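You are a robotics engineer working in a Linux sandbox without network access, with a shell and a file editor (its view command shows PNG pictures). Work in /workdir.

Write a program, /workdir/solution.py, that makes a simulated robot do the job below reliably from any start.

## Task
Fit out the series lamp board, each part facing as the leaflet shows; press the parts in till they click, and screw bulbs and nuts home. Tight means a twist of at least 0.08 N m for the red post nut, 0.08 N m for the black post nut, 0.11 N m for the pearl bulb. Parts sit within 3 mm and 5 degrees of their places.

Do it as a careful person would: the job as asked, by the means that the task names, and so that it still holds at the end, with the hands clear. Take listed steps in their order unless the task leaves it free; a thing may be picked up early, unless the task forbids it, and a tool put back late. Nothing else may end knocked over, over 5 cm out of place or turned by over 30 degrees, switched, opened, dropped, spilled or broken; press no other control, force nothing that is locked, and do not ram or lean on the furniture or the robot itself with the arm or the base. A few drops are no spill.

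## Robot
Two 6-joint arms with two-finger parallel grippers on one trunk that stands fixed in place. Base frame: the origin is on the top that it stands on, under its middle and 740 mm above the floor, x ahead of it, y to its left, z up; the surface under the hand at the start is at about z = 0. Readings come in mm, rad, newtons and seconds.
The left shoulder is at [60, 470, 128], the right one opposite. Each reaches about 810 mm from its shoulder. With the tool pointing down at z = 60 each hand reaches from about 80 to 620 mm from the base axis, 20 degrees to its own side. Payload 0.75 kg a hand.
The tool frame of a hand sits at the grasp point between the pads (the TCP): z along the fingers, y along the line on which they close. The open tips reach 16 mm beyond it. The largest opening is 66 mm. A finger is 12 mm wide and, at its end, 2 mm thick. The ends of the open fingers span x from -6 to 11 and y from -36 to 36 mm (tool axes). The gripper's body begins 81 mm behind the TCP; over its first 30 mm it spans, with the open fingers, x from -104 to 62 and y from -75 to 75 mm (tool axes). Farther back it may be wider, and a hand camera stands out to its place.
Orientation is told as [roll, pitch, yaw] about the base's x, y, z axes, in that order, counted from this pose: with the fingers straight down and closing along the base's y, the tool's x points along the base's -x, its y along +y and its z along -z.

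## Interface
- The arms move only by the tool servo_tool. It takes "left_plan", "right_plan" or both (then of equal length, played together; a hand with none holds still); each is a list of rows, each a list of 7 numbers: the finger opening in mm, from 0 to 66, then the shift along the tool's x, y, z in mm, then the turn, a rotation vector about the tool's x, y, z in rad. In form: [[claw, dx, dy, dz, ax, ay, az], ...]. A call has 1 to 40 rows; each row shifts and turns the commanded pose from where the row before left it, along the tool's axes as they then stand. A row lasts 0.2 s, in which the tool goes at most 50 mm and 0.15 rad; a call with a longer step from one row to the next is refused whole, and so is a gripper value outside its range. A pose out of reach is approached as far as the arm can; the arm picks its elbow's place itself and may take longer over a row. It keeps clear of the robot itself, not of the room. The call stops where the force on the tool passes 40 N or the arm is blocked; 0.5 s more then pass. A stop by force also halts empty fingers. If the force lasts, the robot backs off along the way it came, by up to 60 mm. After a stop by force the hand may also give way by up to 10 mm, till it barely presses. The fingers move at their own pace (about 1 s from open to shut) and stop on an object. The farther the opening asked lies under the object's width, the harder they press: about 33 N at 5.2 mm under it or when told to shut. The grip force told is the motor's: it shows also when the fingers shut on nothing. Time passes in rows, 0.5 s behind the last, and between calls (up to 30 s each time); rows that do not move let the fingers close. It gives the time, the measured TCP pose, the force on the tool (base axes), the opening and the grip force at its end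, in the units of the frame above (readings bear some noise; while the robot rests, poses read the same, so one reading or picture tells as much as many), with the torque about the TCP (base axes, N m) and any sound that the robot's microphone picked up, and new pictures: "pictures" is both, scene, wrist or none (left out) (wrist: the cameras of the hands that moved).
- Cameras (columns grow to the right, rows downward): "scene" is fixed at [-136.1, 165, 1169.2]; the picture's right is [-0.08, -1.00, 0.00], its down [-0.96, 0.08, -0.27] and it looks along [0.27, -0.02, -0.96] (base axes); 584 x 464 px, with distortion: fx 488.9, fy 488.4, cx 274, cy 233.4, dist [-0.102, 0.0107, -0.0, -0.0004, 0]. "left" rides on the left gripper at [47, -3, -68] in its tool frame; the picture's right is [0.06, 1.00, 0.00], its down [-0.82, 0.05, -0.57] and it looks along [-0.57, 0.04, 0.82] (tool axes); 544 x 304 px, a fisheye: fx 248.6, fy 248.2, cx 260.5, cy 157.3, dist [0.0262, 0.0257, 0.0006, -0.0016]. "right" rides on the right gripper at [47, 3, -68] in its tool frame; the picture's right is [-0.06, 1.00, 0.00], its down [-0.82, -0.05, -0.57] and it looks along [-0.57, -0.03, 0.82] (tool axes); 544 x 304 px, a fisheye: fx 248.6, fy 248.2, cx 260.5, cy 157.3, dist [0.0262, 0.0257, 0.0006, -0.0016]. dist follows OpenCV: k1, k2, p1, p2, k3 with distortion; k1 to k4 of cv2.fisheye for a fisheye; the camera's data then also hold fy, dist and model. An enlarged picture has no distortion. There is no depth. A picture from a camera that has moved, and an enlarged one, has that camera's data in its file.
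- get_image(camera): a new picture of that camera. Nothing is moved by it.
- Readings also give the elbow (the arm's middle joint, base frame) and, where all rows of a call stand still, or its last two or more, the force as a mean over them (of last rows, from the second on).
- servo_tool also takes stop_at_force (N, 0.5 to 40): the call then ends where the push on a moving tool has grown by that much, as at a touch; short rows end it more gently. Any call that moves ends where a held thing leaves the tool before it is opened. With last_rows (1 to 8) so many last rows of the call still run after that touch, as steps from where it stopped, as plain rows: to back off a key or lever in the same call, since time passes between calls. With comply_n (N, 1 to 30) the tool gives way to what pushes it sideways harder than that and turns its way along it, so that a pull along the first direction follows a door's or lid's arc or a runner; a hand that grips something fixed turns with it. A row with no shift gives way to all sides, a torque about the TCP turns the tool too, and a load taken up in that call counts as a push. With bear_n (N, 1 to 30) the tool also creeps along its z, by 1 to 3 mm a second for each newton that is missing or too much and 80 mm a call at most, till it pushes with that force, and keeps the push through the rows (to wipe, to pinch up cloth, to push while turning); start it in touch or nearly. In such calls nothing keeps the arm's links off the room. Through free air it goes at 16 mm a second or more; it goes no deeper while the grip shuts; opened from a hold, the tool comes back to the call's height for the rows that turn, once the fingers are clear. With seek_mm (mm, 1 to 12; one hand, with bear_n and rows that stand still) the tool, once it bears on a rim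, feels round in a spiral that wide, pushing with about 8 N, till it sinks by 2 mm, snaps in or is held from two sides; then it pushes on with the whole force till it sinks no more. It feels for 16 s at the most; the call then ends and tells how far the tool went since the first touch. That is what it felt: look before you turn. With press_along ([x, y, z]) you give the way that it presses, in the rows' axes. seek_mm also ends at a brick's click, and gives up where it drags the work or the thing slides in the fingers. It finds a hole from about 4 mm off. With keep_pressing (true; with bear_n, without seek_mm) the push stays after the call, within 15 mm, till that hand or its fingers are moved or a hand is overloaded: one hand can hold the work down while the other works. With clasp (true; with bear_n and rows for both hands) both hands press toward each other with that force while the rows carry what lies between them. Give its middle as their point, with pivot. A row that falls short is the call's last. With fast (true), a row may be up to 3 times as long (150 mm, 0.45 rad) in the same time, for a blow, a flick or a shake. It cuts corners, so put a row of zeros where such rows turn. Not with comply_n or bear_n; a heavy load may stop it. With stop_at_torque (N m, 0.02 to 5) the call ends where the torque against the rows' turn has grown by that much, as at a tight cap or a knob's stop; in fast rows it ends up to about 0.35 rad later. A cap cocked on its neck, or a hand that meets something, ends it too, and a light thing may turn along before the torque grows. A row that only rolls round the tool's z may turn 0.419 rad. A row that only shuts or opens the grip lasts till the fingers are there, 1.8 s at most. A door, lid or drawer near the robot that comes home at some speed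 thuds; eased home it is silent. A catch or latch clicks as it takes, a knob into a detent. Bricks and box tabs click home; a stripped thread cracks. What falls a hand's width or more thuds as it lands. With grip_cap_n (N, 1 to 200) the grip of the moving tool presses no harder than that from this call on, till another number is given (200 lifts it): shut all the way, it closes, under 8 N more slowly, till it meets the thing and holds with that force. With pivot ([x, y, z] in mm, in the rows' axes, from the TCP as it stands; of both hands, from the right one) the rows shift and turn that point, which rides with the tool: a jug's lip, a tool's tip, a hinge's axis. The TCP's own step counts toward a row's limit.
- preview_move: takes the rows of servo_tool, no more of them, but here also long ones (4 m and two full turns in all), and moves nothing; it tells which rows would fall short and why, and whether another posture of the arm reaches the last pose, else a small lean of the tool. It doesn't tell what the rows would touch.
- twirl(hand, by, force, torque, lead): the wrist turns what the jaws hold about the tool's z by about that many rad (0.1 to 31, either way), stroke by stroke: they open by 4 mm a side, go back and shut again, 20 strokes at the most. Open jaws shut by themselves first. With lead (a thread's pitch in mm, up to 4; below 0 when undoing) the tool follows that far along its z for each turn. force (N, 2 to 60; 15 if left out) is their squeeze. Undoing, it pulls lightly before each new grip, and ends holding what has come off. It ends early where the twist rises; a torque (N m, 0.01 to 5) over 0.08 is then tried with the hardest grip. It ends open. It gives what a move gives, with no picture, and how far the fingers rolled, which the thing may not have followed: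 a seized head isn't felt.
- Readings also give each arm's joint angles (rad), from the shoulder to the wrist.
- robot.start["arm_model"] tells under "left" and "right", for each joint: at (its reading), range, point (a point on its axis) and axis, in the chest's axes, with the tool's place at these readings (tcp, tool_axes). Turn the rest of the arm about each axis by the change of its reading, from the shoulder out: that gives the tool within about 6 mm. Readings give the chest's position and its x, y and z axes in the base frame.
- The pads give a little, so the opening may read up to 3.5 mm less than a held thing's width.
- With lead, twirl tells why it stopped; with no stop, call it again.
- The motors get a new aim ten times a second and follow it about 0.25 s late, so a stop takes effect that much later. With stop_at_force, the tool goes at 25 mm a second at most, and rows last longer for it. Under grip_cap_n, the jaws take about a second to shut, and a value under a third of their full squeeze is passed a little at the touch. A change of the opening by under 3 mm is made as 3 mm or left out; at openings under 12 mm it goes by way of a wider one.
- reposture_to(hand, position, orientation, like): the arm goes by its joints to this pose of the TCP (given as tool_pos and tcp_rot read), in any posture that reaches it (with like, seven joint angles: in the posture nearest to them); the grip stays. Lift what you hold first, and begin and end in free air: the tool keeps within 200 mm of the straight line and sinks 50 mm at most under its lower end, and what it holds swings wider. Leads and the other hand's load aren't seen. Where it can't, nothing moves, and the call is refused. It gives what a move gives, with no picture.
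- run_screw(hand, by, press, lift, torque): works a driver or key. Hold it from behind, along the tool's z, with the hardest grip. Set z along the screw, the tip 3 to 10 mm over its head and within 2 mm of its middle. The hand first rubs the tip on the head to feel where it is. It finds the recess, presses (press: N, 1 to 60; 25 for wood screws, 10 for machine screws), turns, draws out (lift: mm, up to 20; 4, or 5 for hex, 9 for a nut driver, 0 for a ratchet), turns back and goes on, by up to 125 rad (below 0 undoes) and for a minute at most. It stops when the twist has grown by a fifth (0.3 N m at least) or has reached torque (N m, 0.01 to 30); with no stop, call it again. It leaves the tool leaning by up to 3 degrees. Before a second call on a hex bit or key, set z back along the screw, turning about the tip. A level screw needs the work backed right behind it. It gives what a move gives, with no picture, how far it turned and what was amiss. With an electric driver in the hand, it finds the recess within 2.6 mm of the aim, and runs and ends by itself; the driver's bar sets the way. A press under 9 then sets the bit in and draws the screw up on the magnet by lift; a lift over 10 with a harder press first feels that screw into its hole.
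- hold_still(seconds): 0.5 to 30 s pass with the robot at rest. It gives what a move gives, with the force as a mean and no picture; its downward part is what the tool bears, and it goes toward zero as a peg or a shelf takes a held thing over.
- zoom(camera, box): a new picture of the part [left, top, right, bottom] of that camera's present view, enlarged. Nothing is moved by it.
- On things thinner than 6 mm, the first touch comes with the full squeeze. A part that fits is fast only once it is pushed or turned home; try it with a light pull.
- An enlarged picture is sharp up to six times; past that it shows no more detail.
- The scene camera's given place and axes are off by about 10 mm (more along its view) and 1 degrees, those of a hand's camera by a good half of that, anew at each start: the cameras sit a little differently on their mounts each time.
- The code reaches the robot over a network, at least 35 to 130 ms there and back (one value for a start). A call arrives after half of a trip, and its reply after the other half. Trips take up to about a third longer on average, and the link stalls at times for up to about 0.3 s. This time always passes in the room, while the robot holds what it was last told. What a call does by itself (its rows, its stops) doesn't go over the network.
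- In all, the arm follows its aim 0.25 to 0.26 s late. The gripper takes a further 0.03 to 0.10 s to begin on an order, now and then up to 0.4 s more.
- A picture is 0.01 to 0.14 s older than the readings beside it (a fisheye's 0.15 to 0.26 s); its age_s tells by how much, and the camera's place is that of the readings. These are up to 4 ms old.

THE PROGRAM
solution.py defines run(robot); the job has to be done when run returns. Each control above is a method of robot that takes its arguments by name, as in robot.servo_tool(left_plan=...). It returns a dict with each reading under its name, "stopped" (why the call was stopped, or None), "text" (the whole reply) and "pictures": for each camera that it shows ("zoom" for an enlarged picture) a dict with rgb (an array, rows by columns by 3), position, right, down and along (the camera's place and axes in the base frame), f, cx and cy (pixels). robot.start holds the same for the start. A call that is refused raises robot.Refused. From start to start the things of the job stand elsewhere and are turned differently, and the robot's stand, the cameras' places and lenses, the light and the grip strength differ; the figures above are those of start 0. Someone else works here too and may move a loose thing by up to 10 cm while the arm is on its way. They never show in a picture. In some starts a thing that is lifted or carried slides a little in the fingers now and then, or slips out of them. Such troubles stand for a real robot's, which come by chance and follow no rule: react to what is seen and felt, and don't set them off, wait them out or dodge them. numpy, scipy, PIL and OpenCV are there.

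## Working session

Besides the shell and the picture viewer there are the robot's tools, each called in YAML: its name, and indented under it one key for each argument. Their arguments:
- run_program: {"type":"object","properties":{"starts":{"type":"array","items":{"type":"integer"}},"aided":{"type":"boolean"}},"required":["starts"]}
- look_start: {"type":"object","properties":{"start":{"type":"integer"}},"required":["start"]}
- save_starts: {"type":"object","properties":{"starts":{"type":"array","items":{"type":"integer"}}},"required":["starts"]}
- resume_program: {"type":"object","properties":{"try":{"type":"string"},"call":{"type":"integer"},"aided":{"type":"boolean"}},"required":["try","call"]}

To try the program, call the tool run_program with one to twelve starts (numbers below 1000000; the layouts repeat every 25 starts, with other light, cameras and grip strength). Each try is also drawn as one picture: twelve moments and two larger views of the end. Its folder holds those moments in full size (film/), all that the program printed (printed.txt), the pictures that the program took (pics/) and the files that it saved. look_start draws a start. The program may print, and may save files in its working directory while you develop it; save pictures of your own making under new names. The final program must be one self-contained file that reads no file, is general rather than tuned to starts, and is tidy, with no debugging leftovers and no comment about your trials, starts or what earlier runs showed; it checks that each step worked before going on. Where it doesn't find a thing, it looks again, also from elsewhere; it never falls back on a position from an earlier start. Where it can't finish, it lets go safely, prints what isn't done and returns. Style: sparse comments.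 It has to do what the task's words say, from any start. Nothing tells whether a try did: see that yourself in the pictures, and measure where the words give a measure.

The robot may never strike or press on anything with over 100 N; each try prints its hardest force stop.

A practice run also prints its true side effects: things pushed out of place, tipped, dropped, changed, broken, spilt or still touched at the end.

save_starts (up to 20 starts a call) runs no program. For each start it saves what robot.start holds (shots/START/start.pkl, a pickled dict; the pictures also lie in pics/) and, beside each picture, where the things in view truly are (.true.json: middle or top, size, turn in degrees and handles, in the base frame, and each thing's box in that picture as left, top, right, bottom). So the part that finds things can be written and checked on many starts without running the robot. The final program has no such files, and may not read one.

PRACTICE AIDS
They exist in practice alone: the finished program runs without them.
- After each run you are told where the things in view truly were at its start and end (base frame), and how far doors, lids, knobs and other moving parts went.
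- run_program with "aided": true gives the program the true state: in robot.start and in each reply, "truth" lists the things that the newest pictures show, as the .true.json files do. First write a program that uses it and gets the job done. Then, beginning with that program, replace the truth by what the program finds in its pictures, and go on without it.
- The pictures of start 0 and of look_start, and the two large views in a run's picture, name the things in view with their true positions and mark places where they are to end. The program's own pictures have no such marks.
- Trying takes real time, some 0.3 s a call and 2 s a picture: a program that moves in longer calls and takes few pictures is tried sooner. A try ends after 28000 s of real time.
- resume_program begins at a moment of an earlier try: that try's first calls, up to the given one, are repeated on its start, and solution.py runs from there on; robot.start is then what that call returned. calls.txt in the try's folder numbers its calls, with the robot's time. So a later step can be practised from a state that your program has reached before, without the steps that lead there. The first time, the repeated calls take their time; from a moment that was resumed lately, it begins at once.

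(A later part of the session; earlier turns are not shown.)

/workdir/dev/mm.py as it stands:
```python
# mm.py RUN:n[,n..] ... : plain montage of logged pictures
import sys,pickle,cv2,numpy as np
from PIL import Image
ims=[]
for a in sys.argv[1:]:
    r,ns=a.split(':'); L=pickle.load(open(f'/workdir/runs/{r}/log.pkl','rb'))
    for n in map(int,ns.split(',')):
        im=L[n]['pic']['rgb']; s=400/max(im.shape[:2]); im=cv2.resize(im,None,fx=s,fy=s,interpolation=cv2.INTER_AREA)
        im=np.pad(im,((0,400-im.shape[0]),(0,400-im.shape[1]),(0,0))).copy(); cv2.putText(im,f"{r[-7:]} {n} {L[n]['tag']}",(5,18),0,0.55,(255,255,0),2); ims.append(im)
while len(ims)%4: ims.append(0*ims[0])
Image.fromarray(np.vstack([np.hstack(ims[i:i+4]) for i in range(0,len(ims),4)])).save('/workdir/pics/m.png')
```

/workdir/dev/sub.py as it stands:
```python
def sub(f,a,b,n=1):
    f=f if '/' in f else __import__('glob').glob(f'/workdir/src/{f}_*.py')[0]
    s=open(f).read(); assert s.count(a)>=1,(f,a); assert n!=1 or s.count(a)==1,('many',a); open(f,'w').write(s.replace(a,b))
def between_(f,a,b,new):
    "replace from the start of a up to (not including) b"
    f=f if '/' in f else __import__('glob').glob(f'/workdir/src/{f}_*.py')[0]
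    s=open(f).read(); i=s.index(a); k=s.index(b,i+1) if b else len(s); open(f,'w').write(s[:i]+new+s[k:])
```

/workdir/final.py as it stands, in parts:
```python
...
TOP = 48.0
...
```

run_program:
  starts: [8,10,12,14,0,6,7,9]

```text
start 8: the program ran to its end; ended at 2054 s after 1171 calls; force stops 1, the hardest at 43 N; side effects: none; picture: runs/041_start8/film.png
truly, at the start (base frame, mm): series lamp board middle [196.0, 53.0, 38.0], turned -93.0 degrees; switch module middle [464.0, 265.0, 14.0], turned 0.0 degrees; switch module middle [229.0, 271.0, 14.0], turned 99.0 degrees; switch module middle [244.0, 434.0, 14.0], turned 114.0 degrees; pilot lamp module middle [39.0, 314.0, 13.0], turned -159.0 degrees; three-pin module middle [459.0, 145.0, 12.0], turned -48.0 degrees; cover plate middle [377.0, 387.0, 5.0], turned -82.0 degrees; round voltmeter middle [424.0, 18.0, 13.0], turned 153.0 degrees; square ammeter middle [168.0, -358.0, 13.0], turned -93.0 degrees; fuse carrier middle [370.0, 124.0, 15.0], turned -73.0 degrees; fuse carrier middle [199.0, 365.0, 15.0], turned -123.0 degrees; pointer knob middle [219.0, -427.0, 9.0], turned 20.0 degrees; red post nut middle [200.0, -170.0, 9.0], turned -80.0 degrees; black post nut middle [326.0, -278.0, 9.0], turned -125.0 degrees; pearl bulb middle [368.0, -97.0, 38.0], turned -103.0 degrees; pearl bulb middle [504.0, -353.0, 38.0], turned -75.0 degrees
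truly, at the end (base frame, mm): series lamp board middle [195.0, 51.0, 38.0], turned -94.0 degrees; switch module middle [143.0, 190.0, 51.0], turned -94.0 degrees; switch module middle [141.0, 162.0, 51.0], turned -94.0 degrees; switch module middle [139.0, 134.0, 51.0], turned -94.0 degrees; pilot lamp module middle [137.0, 106.0, 50.0], turned -94.0 degrees; three-pin module middle [134.0, 67.0, 49.0], turned -94.0 degrees; cover plate middle [138.0, 123.0, 53.0], turned -94.0 degrees; round voltmeter middle [253.0, -21.0, 49.0], turned -94.0 degrees; square ammeter middle [248.0, -91.0, 49.0], turned -94.0 degrees; fuse carrier middle [209.0, 185.0, 66.0], turned -94.0 degrees; fuse carrier middle [204.0, 110.0, 66.0], turned -94.0 degrees; pointer knob middle [198.0, 31.0, 57.0], turned -94.0 degrees; red post nut middle [193.0, -34.0, 62.0], turned -129.0 degrees; black post nut middle [189.0, -89.0, 62.0], turned -94.0 degrees; pearl bulb middle [258.0, 46.0, 94.0], turned -135.0 degrees; pearl bulb middle [268.0, 186.0, 94.0], turned 10.0 degrees
setbacks 14 fails []
real 2651 in calls 2466

start 10: the program ran to its end; ended at 1922 s after 1008 calls; force stops 1, the hardest at 40 N; side effects: none; picture: runs/041_start10/film.png
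truly, at the start (base frame, mm): series lamp board middle [368.0, 53.0, 38.0], turned 90.0 degrees; switch module middle [212.0, 66.0, 14.0], turned 26.0 degrees; switch module middle [32.0, 297.0, 14.0], turned -156.0 degrees; switch module middle [293.0, 457.0, 14.0], turned -140.0 degrees; pilot lamp module middle [217.0, 325.0, 13.0], turned -59.0 degrees; three-pin module middle [398.0, 477.0, 12.0], turned -135.0 degrees; cover plate middle [470.0, 352.0, 5.0], turned -12.0 degrees; round voltmeter middle [467.0, -198.0, 13.0], turned -12.0 degrees; square ammeter middle [198.0, -89.0, 13.0], turned 7.0 degrees; fuse carrier middle [45.0, 176.0, 15.0], turned 12.0 degrees; fuse carrier middle [222.0, 202.0, 15.0], turned -20.0 degrees; pointer knob middle [482.0, -305.0, 9.0], turned -60.0 degrees; red post nut middle [184.0, -387.0, 9.0], turned 160.0 degrees; black post nut middle [52.0, -136.0, 9.0], turned 116.0 degrees; pearl bulb middle [582.0, -300.0, 38.0], turned -57.0 degrees; pearl bulb middle [241.0, -336.0, 38.0], turned -77.0 degrees
truly, at the end (base frame, mm): series lamp board middle [368.0, 53.0, 38.0], turned 89.0 degrees; switch module middle [429.0, -83.0, 51.0], turned 89.0 degrees; switch module middle [429.0, -55.0, 51.0], turned 89.0 degrees; switch module middle [430.0, -27.0, 51.0], turned 89.0 degrees; pilot lamp module middle [430.0, 1.0, 50.0], turned 89.0 degrees; three-pin module middle [430.0, 40.0, 49.0], turned 89.0 degrees; cover plate middle [429.0, -16.0, 53.0], turned 89.0 degrees; round voltmeter middle [306.0, 122.0, 49.0], turned 89.0 degrees; square ammeter middle [306.0, 192.0, 49.0], turned 89.0 degrees; fuse carrier middle [363.0, -82.0, 66.0], turned -91.0 degrees; fuse carrier middle [363.0, -7.0, 66.0], turned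 89.0 degrees; pointer knob middle [364.0, 73.0, 57.0], turned 89.0 degrees; red post nut middle [365.0, 138.0, 62.0], turned 21.0 degrees; black post nut middle [365.0, 193.0, 62.0], turned -180.0 degrees; pearl bulb middle [305.0, 54.0, 94.0], turned -171.0 degrees; pearl bulb middle [304.0, -16.0, 94.0], turned 124.0 degrees
setbacks 9 fails []
real 2457 in calls 2326

start 12: the program ran to its end; ended at 2979 s after 1330 calls; force stops 1, the hardest at 48 N; side effects: none; picture: runs/041_start12/film.png
truly, at the start (base frame, mm): series lamp board middle [330.0, 42.0, 38.0], turned -92.0 degrees; switch module middle [245.0, 385.0, 14.0], turned 173.0 degrees; switch module middle [50.0, 225.0, 14.0], turned -169.0 degrees; switch module middle [130.0, 150.0, 14.0], turned 70.0 degrees; pilot lamp module middle [264.0, 515.0, 13.0], turned -148.0 degrees; three-pin module middle [263.0, 298.0, 12.0], turned 52.0 degrees; cover plate middle [524.0, 371.0, 5.0], turned 30.0 degrees; round voltmeter middle [134.0, 43.0, 13.0], turned -131.0 degrees; square ammeter middle [290.0, -389.0, 13.0], turned 101.0 degrees; fuse carrier middle [360.0, 305.0, 15.0], turned 34.0 degrees; fuse carrier middle [133.0, 217.0, 15.0], turned -3.0 degrees; pointer knob middle [176.0, -368.0, 9.0], turned -112.0 degrees; red post nut middle [106.0, -59.0, 9.0], turned -22.0 degrees; black post nut middle [497.0, 32.0, 9.0], turned 125.0 degrees; pearl bulb middle [322.0, -185.0, 38.0], turned 161.0 degrees; pearl bulb middle [487.0, -227.0, 38.0], turned 28.0 degrees
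truly, at the end (base frame, mm): series lamp board middle [330.0, 42.0, 38.0], turned -92.0 degrees; switch module middle [273.0, 179.0, 51.0], turned -92.0 degrees; switch module middle [271.0, 123.0, 51.0], turned -92.0 degrees; switch module middle [272.0, 151.0, 51.0], turned -93.0 degrees; pilot lamp module middle [270.0, 95.0, 50.0], turned 88.0 degrees; three-pin module middle [269.0, 56.0, 49.0], turned -92.0 degrees; cover plate middle [271.0, 112.0, 53.0], turned -92.0 degrees; round voltmeter middle [391.0, -29.0, 49.0], turned -92.0 degrees; square ammeter middle [388.0, -99.0, 49.0], turned -92.0 degrees; fuse carrier middle [339.0, 176.0, 66.0], turned 88.0 degrees; fuse carrier middle [265.0, 93.0, 78.0], turned 68.0 degrees; pointer knob middle [334.0, 21.0, 57.0], turned -93.0 degrees; red post nut middle [331.0, -44.0, 62.0], turned 42.0 degrees; black post nut middle [329.0, -98.0, 62.0], turned 125.0 degrees; pearl bulb middle [393.0, 39.0, 94.0], turned 43.0 degrees; pearl bulb middle [398.0, 179.0, 94.0], turned -51.0 degrees
defeat fuse carrier (-60, 4) it is nowhere to be seen
Not done: the fuse carrier at (-60, 4) on the board: it is nowhere to be seen.
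setbacks 15 fails ['fuse carrier']
real 3392 in calls 3066

start 14: the program ran to its end; ended at 1825 s after 976 calls; force stops 2, the hardest at 52 N; side effects: none; picture: runs/041_start14/film.png
truly, at the start (base frame, mm): series lamp board middle [344.0, 24.0, 38.0], turned -90.0 degrees; switch module middle [242.0, 314.0, 14.0], turned -121.0 degrees; switch module middle [207.0, 9.0, 14.0], turned 5.0 degrees; switch module middle [482.0, 306.0, 14.0], turned 7.0 degrees; pilot lamp module middle [322.0, 253.0, 13.0], turned 149.0 degrees; three-pin module middle [381.0, 492.0, 12.0], turned -36.0 degrees; cover plate middle [406.0, 340.0, 5.0], turned -85.0 degrees; round voltmeter middle [220.0, -270.0, 13.0], turned -137.0 degrees; square ammeter middle [263.0, -485.0, 13.0], turned 134.0 degrees; fuse carrier middle [210.0, 252.0, 15.0], turned -58.0 degrees; fuse carrier middle [260.0, 416.0, 15.0], turned 79.0 degrees; pointer knob middle [602.0, -250.0, 9.0], turned 56.0 degrees; red post nut middle [238.0, -203.0, 9.0], turned -38.0 degrees; black post nut middle [487.0, -167.0, 9.0], turned 1.0 degrees; pearl bulb middle [152.0, -140.0, 38.0], turned -12.0 degrees; pearl bulb middle [505.0, -364.0, 38.0], turned 90.0 degrees
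truly, at the end (base frame, mm): series lamp board middle [345.0, 24.0, 38.0], turned -91.0 degrees; switch module middle [285.0, 160.0, 51.0], turned -90.0 degrees; switch module middle [284.0, 132.0, 51.0], turned -90.0 degrees; switch module middle [284.0, 104.0, 51.0], turned -90.0 degrees; pilot lamp module middle [284.0, 76.0, 50.0], turned -91.0 degrees; three-pin module middle [283.0, 37.0, 49.0], turned -91.0 degrees; cover plate middle [284.0, 93.0, 53.0], turned -91.0 degrees; round voltmeter middle [407.0, -45.0, 49.0], turned -91.0 degrees; square ammeter middle [406.0, -115.0, 49.0], turned -91.0 degrees; fuse carrier middle [266.0, 280.0, 9.0], turned 120.0 degrees; fuse carrier middle [351.0, 159.0, 66.0], turned 89.0 degrees; pointer knob middle [348.0, 4.0, 57.0], turned -91.0 degrees; red post nut middle [348.0, -61.0, 62.0], turned -51.0 degrees; black post nut middle [347.0, -116.0, 62.0], turned 47.0 degrees; pearl bulb middle [409.0, 93.0, 94.0], turned 176.0 degrees; pearl bulb middle [408.0, 23.0, 94.0], turned -16.0 degrees
defeat fuse carrier (-60, 4) too many pictures
Not done: the fuse carrier at (-60, 4) on the board: too many pictures.
setbacks 22 fails ['fuse carrier']
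real 2414 in calls 2197

start 0: the program ran to its end; ended at 1952 s after 1058 calls; force stops 0; side effects: none; picture: runs/041_start0/film.png
truly, at the start (base frame, mm): series lamp board middle [276.0, 49.0, 38.0], turned -2.0 degrees; switch module middle [308.0, 330.0, 14.0], turned -95.0 degrees; switch module middle [22.0, 316.0, 14.0], turned 147.0 degrees; switch module middle [44.0, 167.0, 14.0], turned 16.0 degrees; pilot lamp module middle [303.0, 230.0, 13.0], turned 47.0 degrees; three-pin module middle [307.0, 432.0, 12.0], turned -89.0 degrees; cover plate middle [457.0, 435.0, 5.0], turned -104.0 degrees; round voltmeter middle [475.0, -248.0, 13.0], turned -60.0 degrees; square ammeter middle [202.0, -280.0, 13.0], turned -36.0 degrees; fuse carrier middle [99.0, 347.0, 15.0], turned 135.0 degrees; fuse carrier middle [202.0, 397.0, 15.0], turned 58.0 degrees; pointer knob middle [206.0, -181.0, 9.0], turned 6.0 degrees; red post nut middle [352.0, -120.0, 9.0], turned 134.0 degrees; black post nut middle [271.0, -342.0, 9.0], turned 145.0 degrees; pearl bulb middle [513.0, -328.0, 38.0], turned -24.0 degrees; pearl bulb middle [303.0, -204.0, 38.0], turned 133.0 degrees
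truly, at the end (base frame, mm): series lamp board middle [277.0, 56.0, 38.0], turned -4.0 degrees; switch module middle [166.0, 1.0, 51.0], turned -4.0 degrees; switch module middle [194.0, 0.0, 51.0], turned -4.0 degrees; switch module middle [138.0, 3.0, 51.0], turned -4.0 degrees; pilot lamp module middle [222.0, -2.0, 50.0], turned -4.0 degrees; three-pin module middle [261.0, -5.0, 49.0], turned -4.0 degrees; cover plate middle [205.0, -1.0, 53.0], turned -4.0 degrees; round voltmeter middle [349.0, 115.0, 49.0], turned -4.0 degrees; square ammeter middle [419.0, 110.0, 49.0], turned -4.0 degrees; fuse carrier middle [217.0, 64.0, 66.0], turned 176.0 degrees; fuse carrier middle [142.0, 70.0, 66.0], turned -4.0 degrees; pointer knob middle [297.0, 59.0, 57.0], turned -4.0 degrees; red post nut middle [362.0, 55.0, 62.0], turned -65.0 degrees; black post nut middle [417.0, 51.0, 62.0], turned -120.0 degrees; pearl bulb middle [141.0, 129.0, 94.0], turned 121.0 degrees; pearl bulb middle [281.0, 119.0, 94.0], turned -120.0 degrees
setbacks 8 fails []
real 2487 in calls 2321

start 6: the program ran to its end; ended at 3598 s after 1292 calls; force stops 1, the hardest at 46 N; side effects: none; picture: runs/041_start6/film.png
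truly, at the start (base frame, mm): series lamp board middle [264.0, -66.0, 38.0], turned 22.0 degrees; switch module middle [224.0, 313.0, 14.0], turned -174.0 degrees; switch module middle [36.0, 234.0, 14.0], turned 111.0 degrees; switch module middle [289.0, 169.0, 14.0], turned 28.0 degrees; pilot lamp module middle [219.0, 244.0, 13.0], turned -94.0 degrees; three-pin module middle [422.0, 199.0, 12.0], turned -84.0 degrees; cover plate middle [405.0, 346.0, 5.0], turned 91.0 degrees; round voltmeter middle [295.0, -496.0, 13.0], turned -152.0 degrees; square ammeter middle [249.0, -393.0, 13.0], turned 39.0 degrees; fuse carrier middle [558.0, 258.0, 15.0], turned 51.0 degrees; fuse carrier middle [193.0, 133.0, 15.0], turned -41.0 degrees; pointer knob middle [456.0, -513.0, 9.0], turned -103.0 degrees; red post nut middle [620.0, -347.0, 9.0], turned 0.0 degrees; black post nut middle [169.0, -398.0, 9.0], turned 46.0 degrees; pearl bulb middle [491.0, -348.0, 38.0], turned -10.0 degrees; pearl bulb middle [297.0, -290.0, 38.0], turned 21.0 degrees
truly, at the end (base frame, mm): series lamp board middle [265.0, -66.0, 38.0], turned 22.0 degrees; switch module middle [163.0, -174.0, 51.0], turned 22.0 degrees; switch module middle [214.0, -153.0, 51.0], turned 22.0 degrees; switch module middle [189.0, -164.0, 51.0], turned 23.0 degrees; pilot lamp module middle [241.0, -143.0, 50.0], turned -158.0 degrees; three-pin module middle [277.0, -128.0, 49.0], turned 22.0 degrees; cover plate middle [225.0, -149.0, 53.0], turned 22.0 degrees; round voltmeter middle [304.0, 18.0, 49.0], turned 23.0 degrees; square ammeter middle [369.0, 44.0, 49.0], turned 22.0 degrees; fuse carrier middle [342.0, -5.0, 63.0], turned 159.0 degrees; fuse carrier middle [138.0, -113.0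, 66.0], turned 21.0 degrees; pointer knob middle [282.0, -55.0, 57.0], turned 22.0 degrees; red post nut middle [495.0, -146.0, 8.0], turned -118.0 degrees; black post nut middle [169.0, -398.0, 9.0], turned 46.0 degrees; pearl bulb middle [491.0, -348.0, 38.0], turned -10.0 degrees; pearl bulb middle [297.0, -290.0, 38.0], turned 21.0 degrees
defeat fuse carrier (-60, 4) too many pictures
defeat red nut (85, 4) too many pictures
aborted
setbacks 11 fails ['fuse carrier', 'red nut']
real 3754 in calls 3355

start 7: the program crashed; ended at 2110 s after 913 calls; force stops 0; side effects: none; picture: runs/041_start7/film.png
truly, at the start (base frame, mm): series lamp board middle [322.0, -70.0, 38.0], turned -88.0 degrees; switch module middle [159.0, 18.0, 14.0], turned -52.0 degrees; switch module middle [82.0, 311.0, 14.0], turned -108.0 degrees; switch module middle [530.0, 218.0, 14.0], turned 168.0 degrees; pilot lamp module middle [48.0, 115.0, 13.0], turned -77.0 degrees; three-pin module middle [407.0, 179.0, 12.0], turned 67.0 degrees; cover plate middle [251.0, 295.0, 5.0], turned -177.0 degrees; round voltmeter middle [310.0, -341.0, 13.0], turned -99.0 degrees; square ammeter middle [499.0, -454.0, 13.0], turned 76.0 degrees; fuse carrier middle [472.0, 54.0, 15.0], turned 96.0 degrees; fuse carrier middle [152.0, -85.0, 15.0], turned 75.0 degrees; pointer knob middle [335.0, -481.0, 9.0], turned 159.0 degrees; red post nut middle [259.0, -507.0, 9.0], turned -138.0 degrees; black post nut middle [166.0, -261.0, 9.0], turned 117.0 degrees; pearl bulb middle [484.0, -251.0, 38.0], turned 176.0 degrees; pearl bulb middle [188.0, -549.0, 38.0], turned -162.0 degrees
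truly, at the end (base frame, mm): series lamp board middle [321.0, -71.0, 38.0], turned -88.0 degrees; switch module middle [256.0, 62.0, 51.0], turned -88.0 degrees; switch module middle [257.0, 6.0, 51.0], turned -88.0 degrees; switch module middle [256.0, 34.0, 51.0], turned -88.0 degrees; pilot lamp module middle [258.0, -22.0, 50.0], turned -88.0 degrees; three-pin module middle [259.0, -61.0, 49.0], turned -88.0 degrees; cover plate middle [257.0, -5.0, 53.0], turned -88.0 degrees; round voltmeter middle [386.0, -137.0, 49.0], turned -88.0 degrees; square ammeter middle [389.0, -207.0, 49.0], turned -88.0 degrees; fuse carrier middle [147.0, -24.0, 15.0], turned 37.0 degrees; fuse carrier middle [321.0, 63.0, 66.0], turned 92.0 degrees; pointer knob middle [326.0, -91.0, 57.0], turned -88.0 degrees; red post nut middle [328.0, -156.0, 62.0], turned -100.0 degrees; black post nut middle [330.0, -211.0, 62.0], turned 106.0 degrees; pearl bulb middle [382.0, 1.0, 94.0], turned -146.0 degrees; pearl bulb middle [289.0, 24.0, 76.0], turned 26.0 degrees
defeat fuse carrier (-60, 4) too many pictures
setbacks 6 fails ['fuse carrier']
real 2521 in calls 2252
Traceback (most recent call last):
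  File "solution.py", line 2629, in run
    j=Fitter(Counter(robot)); j.work(); checkpoint(j,'end')
                              ~~~~~~^^
  File "solution.py", line 2510, in work
    self.fit_all()
    ~~~~~~~~~~~~^^
  File "solution.py", line 2621, in _fit_all
    if dbg_wanted(j,kind,place): j.fit_part(kind,place)
                                 ~~~~~~~~~~^^^^^^^^^^^^
  File "solution.py", line 2492, in fit_part
    if not self.persist(lambda: self.advance(kind, place), lambda: (kind, place) in self.room.fitted, 40):
           ~~~~~~~~~~~~^^^^^^^^^^^^^^^^^^^^^^^^^^^^^^^^^^^^^^^^^^^^^^^^^^^^^^^^^^^^^^^^^^^^^^^^^^^^^^^^^^
  File "solution.py", line 2481, in persist
    step()
    ~~~~^^
  File "solution.py", line 2492, in <lambda>
    if not self.persist(lambda: self.advance(kind, place), lambda: (kind, place) in self.room.fitted, 40):
                                ~~~~~~~~~~~~^^^^^^^^^^^^^
  File "solution.py", line 2461, in advance
    self.fetch(kind, place)
    ~~~~~~~~~~^^^^^^^^^^^^^
  File "solution.py", line 2167, in fetch
    room, (thing, route) = self.room, self.choose(kind, place)
                                      ~~~~~~~~~~~^^^^^^^^^^^^^
  File "solution.py", line 2081, in choose
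    for thing, route in self.offers(things, place):
                        ~~~~~~~~~~~^^^^^^^^^^^^^^^
  File "solution.py", line 2069, in offers
    yield from ((thing, route) for route in room.rescue_routes(thing, least))
                                            ~~~~~~~~~~~~~~~~~~^^^^^^^^^^^^^^
  File "solution.py", line 1628, in rescue_routes
    cost += self.rate(arm, T, grasp.opening, blocks[floor == TOP:], own, floor - 1, least, 8.0)
                                             ~~~~~~^^^^^^^^^^^^^^^
TypeError: slice indices must be integers or None or have an __index__ method

start 9: the program ran to its end; ended at 2342 s after 1309 calls; force stops 0; side effects: none; picture: runs/041_start9/film.png
truly, at the start (base frame, mm): series lamp board middle [333.0, -45.0, 38.0], turned -86.0 degrees; switch module middle [190.0, 215.0, 14.0], turned 88.0 degrees; switch module middle [190.0, 443.0, 14.0], turned 93.0 degrees; switch module middle [124.0, 69.0, 14.0], turned 146.0 degrees; pilot lamp module middle [168.0, 284.0, 13.0], turned 90.0 degrees; three-pin module middle [538.0, 213.0, 12.0], turned -4.0 degrees; cover plate middle [391.0, 272.0, 5.0], turned -89.0 degrees; round voltmeter middle [158.0, -29.0, 13.0], turned 138.0 degrees; square ammeter middle [226.0, -355.0, 13.0], turned 132.0 degrees; fuse carrier middle [279.0, 239.0, 15.0], turned -153.0 degrees; fuse carrier middle [176.0, 336.0, 15.0], turned 156.0 degrees; pointer knob middle [70.0, -102.0, 9.0], turned -164.0 degrees; red post nut middle [290.0, -344.0, 9.0], turned 174.0 degrees; black post nut middle [488.0, -166.0, 9.0], turned 152.0 degrees; pearl bulb middle [342.0, -311.0, 38.0], turned 9.0 degrees; pearl bulb middle [490.0, -321.0, 38.0], turned 71.0 degrees
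truly, at the end (base frame, mm): series lamp board middle [333.0, -45.0, 38.0], turned -86.0 degrees; switch module middle [265.0, 58.0, 51.0], turned -86.0 degrees; switch module middle [267.0, 30.0, 51.0], turned -86.0 degrees; switch module middle [263.0, 85.0, 51.0], turned -86.0 degrees; pilot lamp module middle [268.0, 2.0, 50.0], turned 94.0 degrees; three-pin module middle [271.0, -37.0, 49.0], turned -86.0 degrees; cover plate middle [141.0, 100.0, 5.0], turned 64.0 degrees; round voltmeter middle [400.0, -109.0, 49.0], turned -86.0 degrees; square ammeter middle [405.0, -179.0, 49.0], turned -86.0 degrees; fuse carrier middle [329.0, 89.0, 66.0], turned -87.0 degrees; fuse carrier middle [333.0, 15.0, 66.0], turned 94.0 degrees; pointer knob middle [339.0, -65.0, 57.0], turned -86.0 degrees; red post nut middle [343.0, -130.0, 62.0], turned -173.0 degrees; black post nut middle [171.0, -216.0, 8.0], turned 153.0 degrees; pearl bulb middle [342.0, -311.0, 38.0], turned 9.0 degrees; pearl bulb middle [490.0, -321.0, 38.0], turned 71.0 degrees
defeat cover plate (-68, -62) too many pictures
defeat black nut (140, 4) too many pictures
aborted
setbacks 22 fails ['cover plate', 'black nut']
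real 3264 in calls 2990
```

```bash
cd /workdir && python3 - <<'E'
import sys; sys.path.insert(0,'dev')
from sub import sub
sub('j','blocks[floor == TOP:]','blocks[int(floor == TOP):]')
E
grep -c ERROR runs/041_start*/dbg.txt; for d in runs/041_start*; do echo "## $d"; awk '/^==/{p=$2" "$3" "$4" "$5} /FORCED|SETBACK|DEFEAT|GUESS/{print substr($0,1,90)}' $d/dbg.txt | tr -s ' ' | uniq -c | cut -c6- ; done
```

```text
runs/041_start0/dbg.txt:0
runs/041_start10/dbg.txt:0
runs/041_start12/dbg.txt:0
runs/041_start14/dbg.txt:0
runs/041_start6/dbg.txt:0
runs/041_start7/dbg.txt:0
runs/041_start8/dbg.txt:0
runs/041_start9/dbg.txt:0
## runs/041_start0
 1  FORCED switch module [-92. -52. 119.] call 119
 1  SETBACK forced drop 
 1  FORCED three-pin module [ -9. -59. 113.] call 239
 1  SETBACK forced drop 
 1  SETBACK stopped in row 8 (left hand): the held thing left the tool; the commanded pose i
 1  SETBACK it has been moved 
 1  SETBACK it isn't where it was 
 1  SETBACK the hand doesn't get down to it 
 1  FORCED voltmeter [-213. -149. 74.] call 411
 1  SETBACK forced drop 
 1  FORCED ammeter [ -95. -143. 115.] call 490
 1  SETBACK forced drop 
## runs/041_start10
 1  FORCED switch module [ 15. 154. 74.] call 45
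 1  SETBACK forced drop 
 1  FORCED pilot lamp module [244. 125. 136.] call 166
 1  SETBACK forced drop 
 1  SETBACK stopped in row 6 (left hand): the held thing left the tool; the commanded pose i
 1  SETBACK stopped in row 8 (left hand): the held thing left the tool; the commanded pose i
 1  FORCED fuse carrier [-34. 181. 114.] call 502
 1  SETBACK forced drop 
 1  FORCED red nut [-98. 167. 109.] call 603
 1  SETBACK forced drop 
 1  FORCED bulb [-97. 56. 148.] call 767
 1  SETBACK forced drop 
 1  FORCED bulb [-310. 34. 159.] call 852
 1  SETBACK forced drop 
 1  SETBACK stopped in row 2 (right hand): the force on the tool passed its limit at 40 N (t
## runs/041_start12
 1  FORCED switch module [-136. -203. 119.] call 43
 1  SETBACK forced drop 
 1  FORCED switch module [-102. -88. 115.] call 91
 1  SETBACK forced drop 
 2  SETBACK it doesn't go in 
 1  FORCED pilot lamp module [-405. -20. 127.] call 225
 1  SETBACK forced drop 
 1  FORCED three-pin module [-129. -45. 127.] call 268
 1  SETBACK forced drop 
 1  GUESS [303.47 161.22 69.86] 0.55 3.01
 1  FORCED knob [ 28. -46. 111.] call 492
 1  SETBACK forced drop 
 1  SETBACK it has been moved 
 1  FORCED fuse carrier [-168. 14. 115.] call 609
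 1  SETBACK forced drop 
 1  SETBACK stopped in row 2 (left hand): the force on the tool passed its limit at 48 N (th
 1  SETBACK it isn't where it was 
 1  FORCED fuse carrier [-54. -54. 118.] call 686
 1  SETBACK forced drop 
 1  DEFEAT it is nowhere to be seen
 1  FORCED black nut [ 6. -142. 110.] call 1011
 1  SETBACK forced drop 
 1  FORCED bulb [ 102. -156. 138.] call 1114
 1  SETBACK forced drop 
 1  FORCED bulb [ 74. -189. 137.] call 1208
 1  SETBACK forced drop 
## runs/041_start14
 1  FORCED switch module [-220. 84. 115.] call 46
 1  SETBACK forced drop 
 2  SETBACK it isn't where it was 
 1  FORCED pilot lamp module [-109. -37. 117.] call 142
 1  SETBACK forced drop 
 1  SETBACK the hand doesn't get down to it 
 1  FORCED fuse carrier [-142. -67. 132.] call 389
 1  SETBACK forced drop 
 1  SETBACK it isn't where it was 
 1  SETBACK stopped in row 2 (left hand): the force on the tool passed its limit at 52 N (th
 1  SETBACK it isn't where it was 
 1  SETBACK stopped in row 2 (left hand): the force on the tool passed its limit at 42 N (th
 1  SETBACK the fingers didn't close on it squarely 
 1  SETBACK it isn't where it was 
 1  SETBACK it has been moved 
 1  SETBACK it isn't where it was 
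 1  SETBACK the fingers didn't close on it squarely 
 5  SETBACK it isn't where it was 
 1  SETBACK it has been moved 
 1  DEFEAT too many pictures
 1  FORCED black nut [179. 125. 110.] call 630
 1  SETBACK forced drop 
## runs/041_start6
 1  FORCED switch module [-69. 115. 131.] call 92
 1  SETBACK forced drop 
 1  SETBACK it isn't where it was 
 1  FORCED switch module [-53. 1. 127.] call 212
 1  SETBACK forced drop 
 1  FORCED pilot lamp module [-72. 168. 93.] call 406
 1  SETBACK forced drop 
 1  FORCED three-pin module [ -7. -24. 117.] call 480
 1  SETBACK forced drop 
 1  FORCED cover plate [-46. 126. 123.] call 571
 1  SETBACK forced drop 
 1  FORCED voltmeter [ 105. -137. 147.] call 651
 1  SETBACK forced drop 
 1  FORCED knob [ 87. -158. 111.] call 731
 1  SETBACK forced drop 
 1  FORCED fuse carrier [ 16. 4. 114.] call 799
 1  SETBACK forced drop 
 1  SETBACK stopped in row 2 (right hand): the force on the tool passed its limit at 46 N (t
 1  DEFEAT too many pictures
 1  FORCED red nut [159. -98. 208.] call 1044
 1  SETBACK forced drop 
 1  DEFEAT too many pictures
## runs/041_start7
 1  FORCED switch module [-167. -156. 155.] call 120
 1  SETBACK forced drop 
 1  FORCED voltmeter [204. 23. 125.] call 249
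 1  SETBACK forced drop 
 1  FORCED ammeter [373. 160. 113.] call 325
 1  SETBACK forced drop 
 1  FORCED fuse carrier [-101. 127. 115.] call 420
 1  SETBACK forced drop 
 1  GUESS [501.27 -9.61 14.35] 0.68 2.51
 1  GUESS [501.25 -10.36 14.35] 0.68 5.16
 1  SETBACK the hand doesn't get down to it 
 1  DEFEAT too many pictures
 1  FORCED bulb [-121. -5. 140.] call 883
 1  SETBACK forced drop 
## runs/041_start8
 1  FORCED switch module [-110. -58. 114.] call 87
 1  SETBACK forced drop 
 1  SETBACK it has been moved 
 1  SETBACK it isn't where it was 
 1  FORCED pilot lamp module [-59. -82. 114.] call 223
 1  SETBACK forced drop 
 1  FORCED cover plate [-202. 111. 104.] call 317
 1  SETBACK forced drop 
 1  SETBACK the hand doesn't get down to it 
 1  FORCED ammeter [170. -19. 121.] call 444
 1  SETBACK forced drop 
 1  SETBACK it isn't where it was 
 1  FORCED fuse carrier [-92. 175. 116.] call 580
 1  SETBACK forced drop 
 1  FORCED red nut [ 94. 7. 110.] call 647
 1  SETBACK forced drop 
 1  FORCED black nut [156. 28. 110.] call 742
 1  SETBACK forced drop 
 1  SETBACK stopped in row 2 (right hand): the force on the tool passed its limit at 43 N (t
 1  FORCED bulb [-40. 120. 210.] call 1000
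 1  SETBACK forced drop 
 1  FORCED bulb [ 39. 117. 141.] call 1088
 1  SETBACK forced drop 
## runs/041_start9
 1  FORCED switch module [-123. -171. 114.] call 54
 1  SETBACK forced drop 
 1  FORCED switch module [-152. -81. 123.] call 90
 1  SETBACK forced drop 
 1  FORCED pilot lamp module [-136. -78. 143.] call 195
 1  SETBACK forced drop 
 1  FORCED three-pin module [-36. -78. 114.] call 263
 1  SETBACK forced drop 
 1  FORCED cover plate [-232. 59. 106.] call 332
 1  SETBACK forced drop 
12  SETBACK it doesn't click 
 1  SETBACK it doesn't go in 
 1  DEFEAT too many pictures
 2  SETBACK it doesn't go in 
 1  FORCED black nut [133. 32. 113.] call 1080
 1  SETBACK forced drop 
 1  SETBACK it has been moved 
 1  DEFEAT too many pictures
```

```bash
cd /workdir && . dev/sec.sh; cat dev/sec.sh; sec 041_start9 "cover" 170 | head -150
```

```text
sec () 
{ 
    awk -v p="$2" '/^== /{f=index($0,p)>0} f' runs/$1/dbg.txt | sed 's/ | stops so far[^|]*//; s/clock: [0-9.]*//' | cut -c1-${3:-140}
}
== cover plate (-68, -62) call 322 clock 561.60
  route left fit [267.51  21.22] 2.64 lean 0 w 58 d 3 at [389.03 275.5 ] -88.30 end tilt 0.00 0.00
    part 93 0.79 0.79 [ 0.46  0.95 -1.61  0.01  0.16 -0.  ]
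    near 95 0.59 [ 0.64 -0.01  0.23 -0.11  0.08 -0.12]
      settled 2 [0.06 0.45 0.33]
    grip 57.10 58 33.20
  FORCED cover plate [-232.   59.  106.] call 332
  SETBACK forced drop 
  LOST at [373.33 182.74 100.32] 335
        look 96
    seen cover plate 0.63 [448.15 216.79   0.  ] -82.96 tilt 0.00
  route left fit [267.51  21.22] 2.30 lean 0 w 58 d 3 at [448.15 216.79] -82.96 end tilt 0.00 0.00
    part 98 0.70 0.70 [ 0.21  0.48 -2.37  0.1   0.71  0.07]
    near 100 0.53 [-0.08 -0.1   0.88  0.1   0.81 -0.09]
      settled 2 [0.42 0.57 0.42]
    grip 57.10 58 33.00
    held 101 0.44 0.51 [-1.4   0.27  3.54 -0.36  1.01 -0.14]
    board 102 0.71 818 [ 0.34  0.05  0.12 -0.03  0.05 -0.03]
        lower [ 0.51 -0.68 -5.37] False
        lower [ 0.11 -0.02 -5.36] False
        lower [-0.29  0.67 -3.75] True
        lower [ 0.04  0.04 -0.33] False
      settled 0 [ 0.04  0.04 -0.33]
    offered [ 0.04 -0.04 67.33 -0.11 -0.11  0.09]
        lower [ -0.15   0.03 -14.52] True
        lower [ 0.21 -0.92 -9.63] True
        lower [-0.46 -0.14 -6.64] False
        lower [-0.06  0.21 -5.34] False
        lower [-0.28 -0.22 -1.04] False
      at [-0.19  0.3  51.04  0.11 -0.11  0.03]
      at [-0.19  0.3  51.04  0.11 -0.11  0.03]
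      at [-0.19  0.3  51.04  0.11 -0.11  0.03]
    held 103 0.45 0.45 [-1.14  0.03 -0.38 -0.1  -0.52 -0.15]
      at [-0.33 -0.14 51.12  0.12 -0.52  0.17]
      bear 24 [0.9, -0.2, 27.8] 
      at [ 2.59  0.13 47.77  0.51 -1.54  0.14]
    held 104 0.43 0.54 [-7.14  0.09 -2.11  0.65  1.34  0.1 ]
      at [ 8.67  0.33 50.35 -0.15 -0.26  0.04]
      settled 1 [ 0.26 -0.62  0.81]
      REGRIP 57.10
    held 105 0.46 0.46 [-1.47  0.12  0.04 -0.1  -0.07 -0.11]
      bear 30 [-2.8, 7.9, 31.8] 
      at [ 4.42  0.4  46.55  0.75 -1.33  0.06]
    held 106 0.50 0.50 [-4.55 -0.05 -3.29  0.17  1.03  0.06]
      at [ 7.77  0.32 50.21  0.61 -0.34  0.08]
      settled 1 [ 0.41  0.74 -0.34]
      REGRIP 57.10
    held 107 0.52 0.52 [-1.41 -0.08  0.02 -0.01 -0.01  0.06]
      bear 30 [-3.4, 7.0, 31.8] 
      at [ 4.34 -0.2  46.57  0.39 -1.84 -0.08]
      at [ 4.35 -0.1  46.57  0.39 -1.84  0.03]
  SETBACK it doesn't click 
    held 108 0.46 0.46 [ 1.12 -1.18  0.51  0.31  1.12  0.01]
    board 109 0.74 799 [ 0.43 -0.11  0.16  0.    0.03 -0.01]
        lower [-0.76 -0.02 -5.45] False
        lower [ 0.21 -0.57 -1.83] False
        lower [-0.05  0.07 -1.14] False
      settled 0 [-0.05  0.07 -1.14]
    offered [ 0.07  0.04 68.14  0.05 -0.28 -0.07]
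        lower [ -0.06   0.45 -17.13] True
        lower [ -0.01   0.24 -15.14] False
        lower [ -0.63  -0.04 -12.05] False
        lower [-0.65  0.02 -8.45] False
        lower [-0.44  1.38 -6.84] False
        lower [ 0.59  1.91 -4.72] True
        lower [ 0.71  1.91 -4.31] True
        lower [ 0.81  1.91 -3.91] True
      at [ 1.85 -0.94 53.91  0.04 -0.58 -0.08]
      at [ 1.85 -0.94 53.91  0.04 -0.58 -0.08]
      at [ 1.85 -0.94 53.91  0.04 -0.58 -0.08]
      bear 24 [1.8, -7.8, 29.0] 
      at [ 2.14 -0.68 45.9   0.45 -1.55 -0.02]
    held 110 0.41 0.41 [-3.44  1.13 -3.99 -0.11  1.48 -0.01]
      at [ 4.43  0.23 50.02  0.56 -0.06  0.03]
      bear 30 [0.1, 1.9, 34.5] 
      at [ 6.34  0.39 49.85  0.93 -1.32 -0.08]
    held 111 0.51 0.51 [-1.92  0.01 -0.02  0.47  1.07  0.09]
      at [ 7.32  0.34 50.19  0.4  -0.22 -0.12]
      settled 2 [-0.42  0.75  0.96]
      REGRIP 57.10
    held 112 0.43 0.48 [ 0.31 -1.6  -5.67 -0.06 -0.01 -0.01]
      bear 30 [-3.8, 5.2, 33.0] 
      at [ 0.69 -1.64 53.59  0.43 -1.38 -0.04]
      at [ 0.59 -1.53 53.59  0.43 -1.38 -0.05]
  SETBACK it doesn't click 
    held 113 0.46 0.46 [ 1.59  2.24  3.77 -0.12  1.58  0.03]
    board 114 0.71 739 [ 0.47 -0.15  0.21 -0.08 -0.01 -0.04]
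        lower [ 0.55 -0.41 -5.67] False
        lower [ 0.59  0.69 -4.63] True
        lower [-0.05  0.13 -3.77] False
        lower [-0.03  0.05 -0.76] False
      settled 0 [-0.03  0.05 -0.76]
    offered [ 0.05  0.03 67.76  0.2  -0.22  0.07]
        lower [  0.28  -0.56 -13.66] False
        lower [  0.19  -0.45 -10.76] False
        lower [-0.1  -0.89 -7.07] False
        lower [-0.02 -0.88 -5.08] False
        lower [-0.42 -1.01 -2.59] False
        lower [-0.61 -0.87  0.1 ] True
      at [-0.83  0.68 49.91  0.29  0.35 -0.04]
      at [-0.83  0.68 49.91  0.29  0.35 -0.04]
      at [-0.83  0.68 49.91  0.29  0.35 -0.04]
      bear 24 [-1.7, 10.0, 25.6] 
      at [-0.58  0.63 49.39  0.58 -0.16 -0.06]
    held 115 0.43 0.47 [-2.28 -0.03 -0.26 -0.22  0.1  -0.04]
      at [ 0.62  0.37 50.28  0.76 -0.08  0.08]
      bear 30 [-1.7, 4.9, 35.0] 
      at [ 2.06  0.53 49.42  1.11 -1.03  0.08]
    held 116 0.48 0.52 [-5.31  0.16 -0.4   1.65  0.73  0.07]
      at [ 6.38  0.6  50.37 -0.56 -0.3   0.03]
      settled 1 [0.58 0.55 0.9 ]
      REGRIP 57.10
    held 117 0.52 0.52 [-1.61 -0.23  0.3  -0.02 -0.1  -0.03]
      bear 30 [-3.3, 7.1, 30.0] 
      at [ 4.19  0.31 46.58  0.49 -1.08  0.21]
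      at [ 4.23  0.41 46.58  0.49 -1.19  0.09]
  SETBACK it doesn't click 
    held 118 0.47 0.56 [ 3.59 -0.07 -3.08  0.25  1.97  0.16]
        lower [ -0.2   -0.43 -13.25] False
        lower [ -0.05   0.06 -10.33] False
        lower [ 0.06 -0.24 -9.53] False
        lower [ 0.04 -0.22 -9.54] False
        lower [ 0.12 -0.07 -9.63] False
    down [139.86 100.07   1.63] 1.47 0.21
        look 119
        look 120
  route left fit [267.51  21.22] 8.22 lean 0 w 58 d 3 at [139.86 100.07] -116.58 end tilt 0.00 0.00
    part 121 0.70 0.70 [ 0.13  0.48 -0.5   0.22 -0.71  0.33]
    seen cover plate 0.70 [140.09  99.5    0.  ] -116.26 tilt 0.00
    near 123 0.56 [ 0.63 -0.13  0.12 -0.02 -0.93  0.12]
      settled 2 [ 0.31 -0.63  0.43]
    grip 57.10 58 32.50
    held 124 0.57 0.57 [ 0.57  0.52 -0.12 -0.1   1.1   0.  ]
    board 125 0.76 723 [ 0.11  0.26  0.09 -0.2  -0.16  0.04]
        lower [ 1.06  0.04 -2.5 ] True
        lower [-0.04  2.05  0.06] True
      settled 1 [ 0.52 -0.   -0.11]
    offered [-0.04 -0.52 67.11 -0.15  0.05  0.02]
        lower [  0.29  -0.23 -14.71] False
        lower [ -0.34  -0.87 -12.61] False
        lower [ -0.57   0.11 -11.13] False
        lower [ 0.74  1.15 -8.13] False
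        lower [ 0.55  1.08 -6.43] False
        lower [ 0.71  1.23 -4.25] True
        lower [ 1.05  1.23 -2.23] True
        lower [ 1.   1.1 -0.2] False
      at [ 1.   -1.03 50.19 -0.27 -0.24  0.06]
      at [ 1.   -1.03 50.19 -0.27 -0.24  0.06]
      at [ 1.   -1.03 50.19 -0.27 -0.24  0.06]
      bear 24 [-1.7, -0.6, 27.5] 
```

```bash
cd /workdir && python3 dev/mm.py 041_start9:93,98,101,121; grep -n "cover" src/d_models.py | head -20
```

```text
43:def cover_solids():
176:COVER = Kind("cover plate", cover_solids(), "teal", grips=[(0, 58, 5.5, 3), (np.pi, 58, 5.5, 3)],
```

View /workdir/pics/m.png

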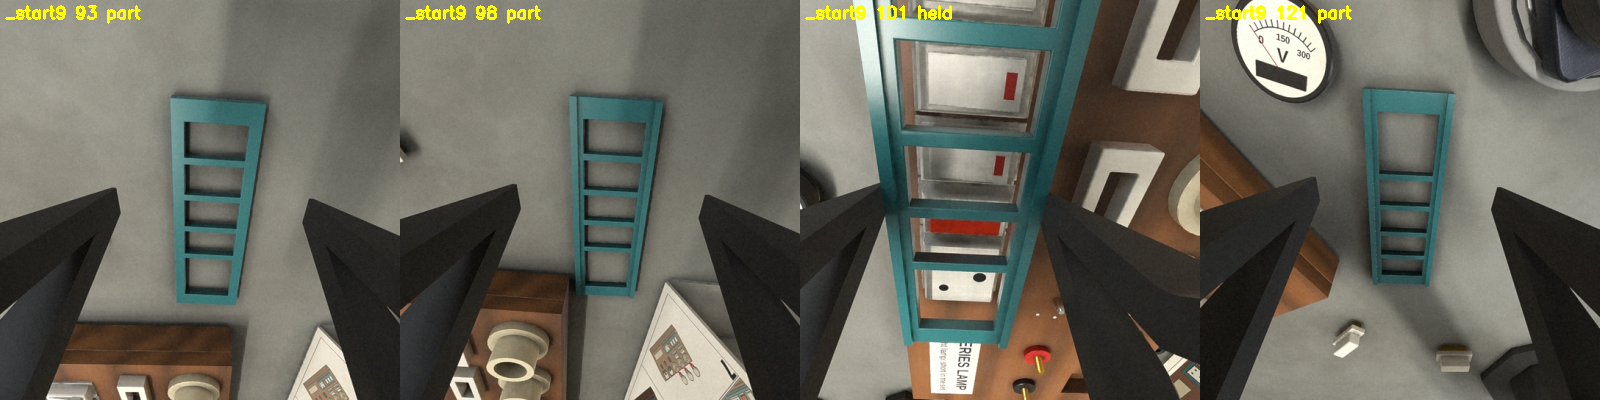

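```bash
cd /workdir && . dev/sec.sh; sec 041_start7 "fuse carrier (-60" 150 | grep -v "lower\|settled" | head -90
```

```text
== fuse carrier (-60, 4) call 411 clock 698.50
  route left fit [338.43  -7.32] 28.18 lean 0 w 36 d 4.00 at [487.5  55. ] 95.70 end tilt 0.00 0.00
    part 105 0.78 0.78 [-1.6  -0.55  0.41 -0.1  -0.13 -0.23]
    near 107 0.76 [ 0.77  0.99 -0.27  0.04  0.15  0.12]
    grip 34.70 36 33.00
  FORCED fuse carrier [-101.  127.  115.] call 420
      HEARD thud 716.90
  SETBACK forced drop 
  LOST at [452.95  36.08  93.47] 423
        look 108
    hints left [(0.66, [501.0, -11.0, 14.0])]
    hints left []
    hints left [(0.52, [501.0, -12.0, 14.0])]
    hints left []
    hints left []
    hints right []
    hints scene []
    hints scene []
    hints scene []
    hints scene []
    hints scene []
    hints scene []
    hints scene []
    hints scene []
  lacking ['fuse carrier'] 84
    hints left []
  lacking ['fuse carrier'] 51
    hints left []
  lacking ['fuse carrier'] 40
    hints left [(0.35, [94.0, 339.0, 9.0])]
  lacking ['fuse carrier'] 30
    hints right [(0.3, [-36.0, -369.0, 11.0])]
  lacking ['fuse carrier'] 24
    hints right []
  lacking ['fuse carrier'] 19
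    hints right []
  lacking ['fuse carrier'] 15
    hints left []
  lacking ['fuse carrier'] 12
    hints right [(0.68, [501.0, -10.0, 14.0])]
  lacking ['fuse carrier'] 9
    hints right []
  lacking ['fuse carrier'] 7
    hints right []
  lacking ['fuse carrier'] 5
    hints right []
  lacking ['fuse carrier'] 4
    hints left []
  lacking ['fuse carrier'] 3
    hints left []
  lacking ['fuse carrier'] 2
    hints right []
  lacking ['fuse carrier'] 1
    hints right [(0.66, [501.0, -10.0, 14.0])]
  lacking ['fuse carrier'] 0
    hints left []
    hints left []
    hints right []
    hints right []
  GUESS [501.27  -9.61  14.35] 0.68 2.51
    seen fuse carrier 1.00 [501.28  -9.62  28.7 ] -49.38 tilt 179.99
  route left rescue [460. 180.] 569.03 lean -0.30 w 14 d 4.00 at [501.28  -9.62] -49.38 end tilt 179.99 0.30
    near 142 0.58 [ 2.1   2.1  -0.27  0.25 -2.12  4.57]
    hints left [(0.62, [501.0, -11.0, 14.0])]
    hints left [(0.68, [501.0, -10.0, 14.0])]
    hints right []
    hints scene []
    hints scene []
    hints scene []
    hints scene []
    hints scene []
    hints scene []
    hints scene []
    hints scene []
  lacking ['fuse carrier'] 85
    hints left []
  lacking ['fuse carrier'] 52
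    hints left []
  lacking ['fuse carrier'] 41
    hints left [(0.36, [95.0, 340.0, 9.0])]
  lacking ['fuse carrier'] 31
    hints right [(0.37, [122.0, -376.0, 24.0]), (0.35, [-14.0, -357.0, 9.0])]
  lacking ['fuse carrier'] 25
    hints right []
  lacking ['fuse carrier'] 20
    hints right []
  lacking ['fuse carrier'] 16
    hints left [(0.34, [-29.0, 389.0, 9.0])]
  lacking ['fuse carrier'] 13
    hints right [(0.68, [502.0, -10.0, 14.0])]
```

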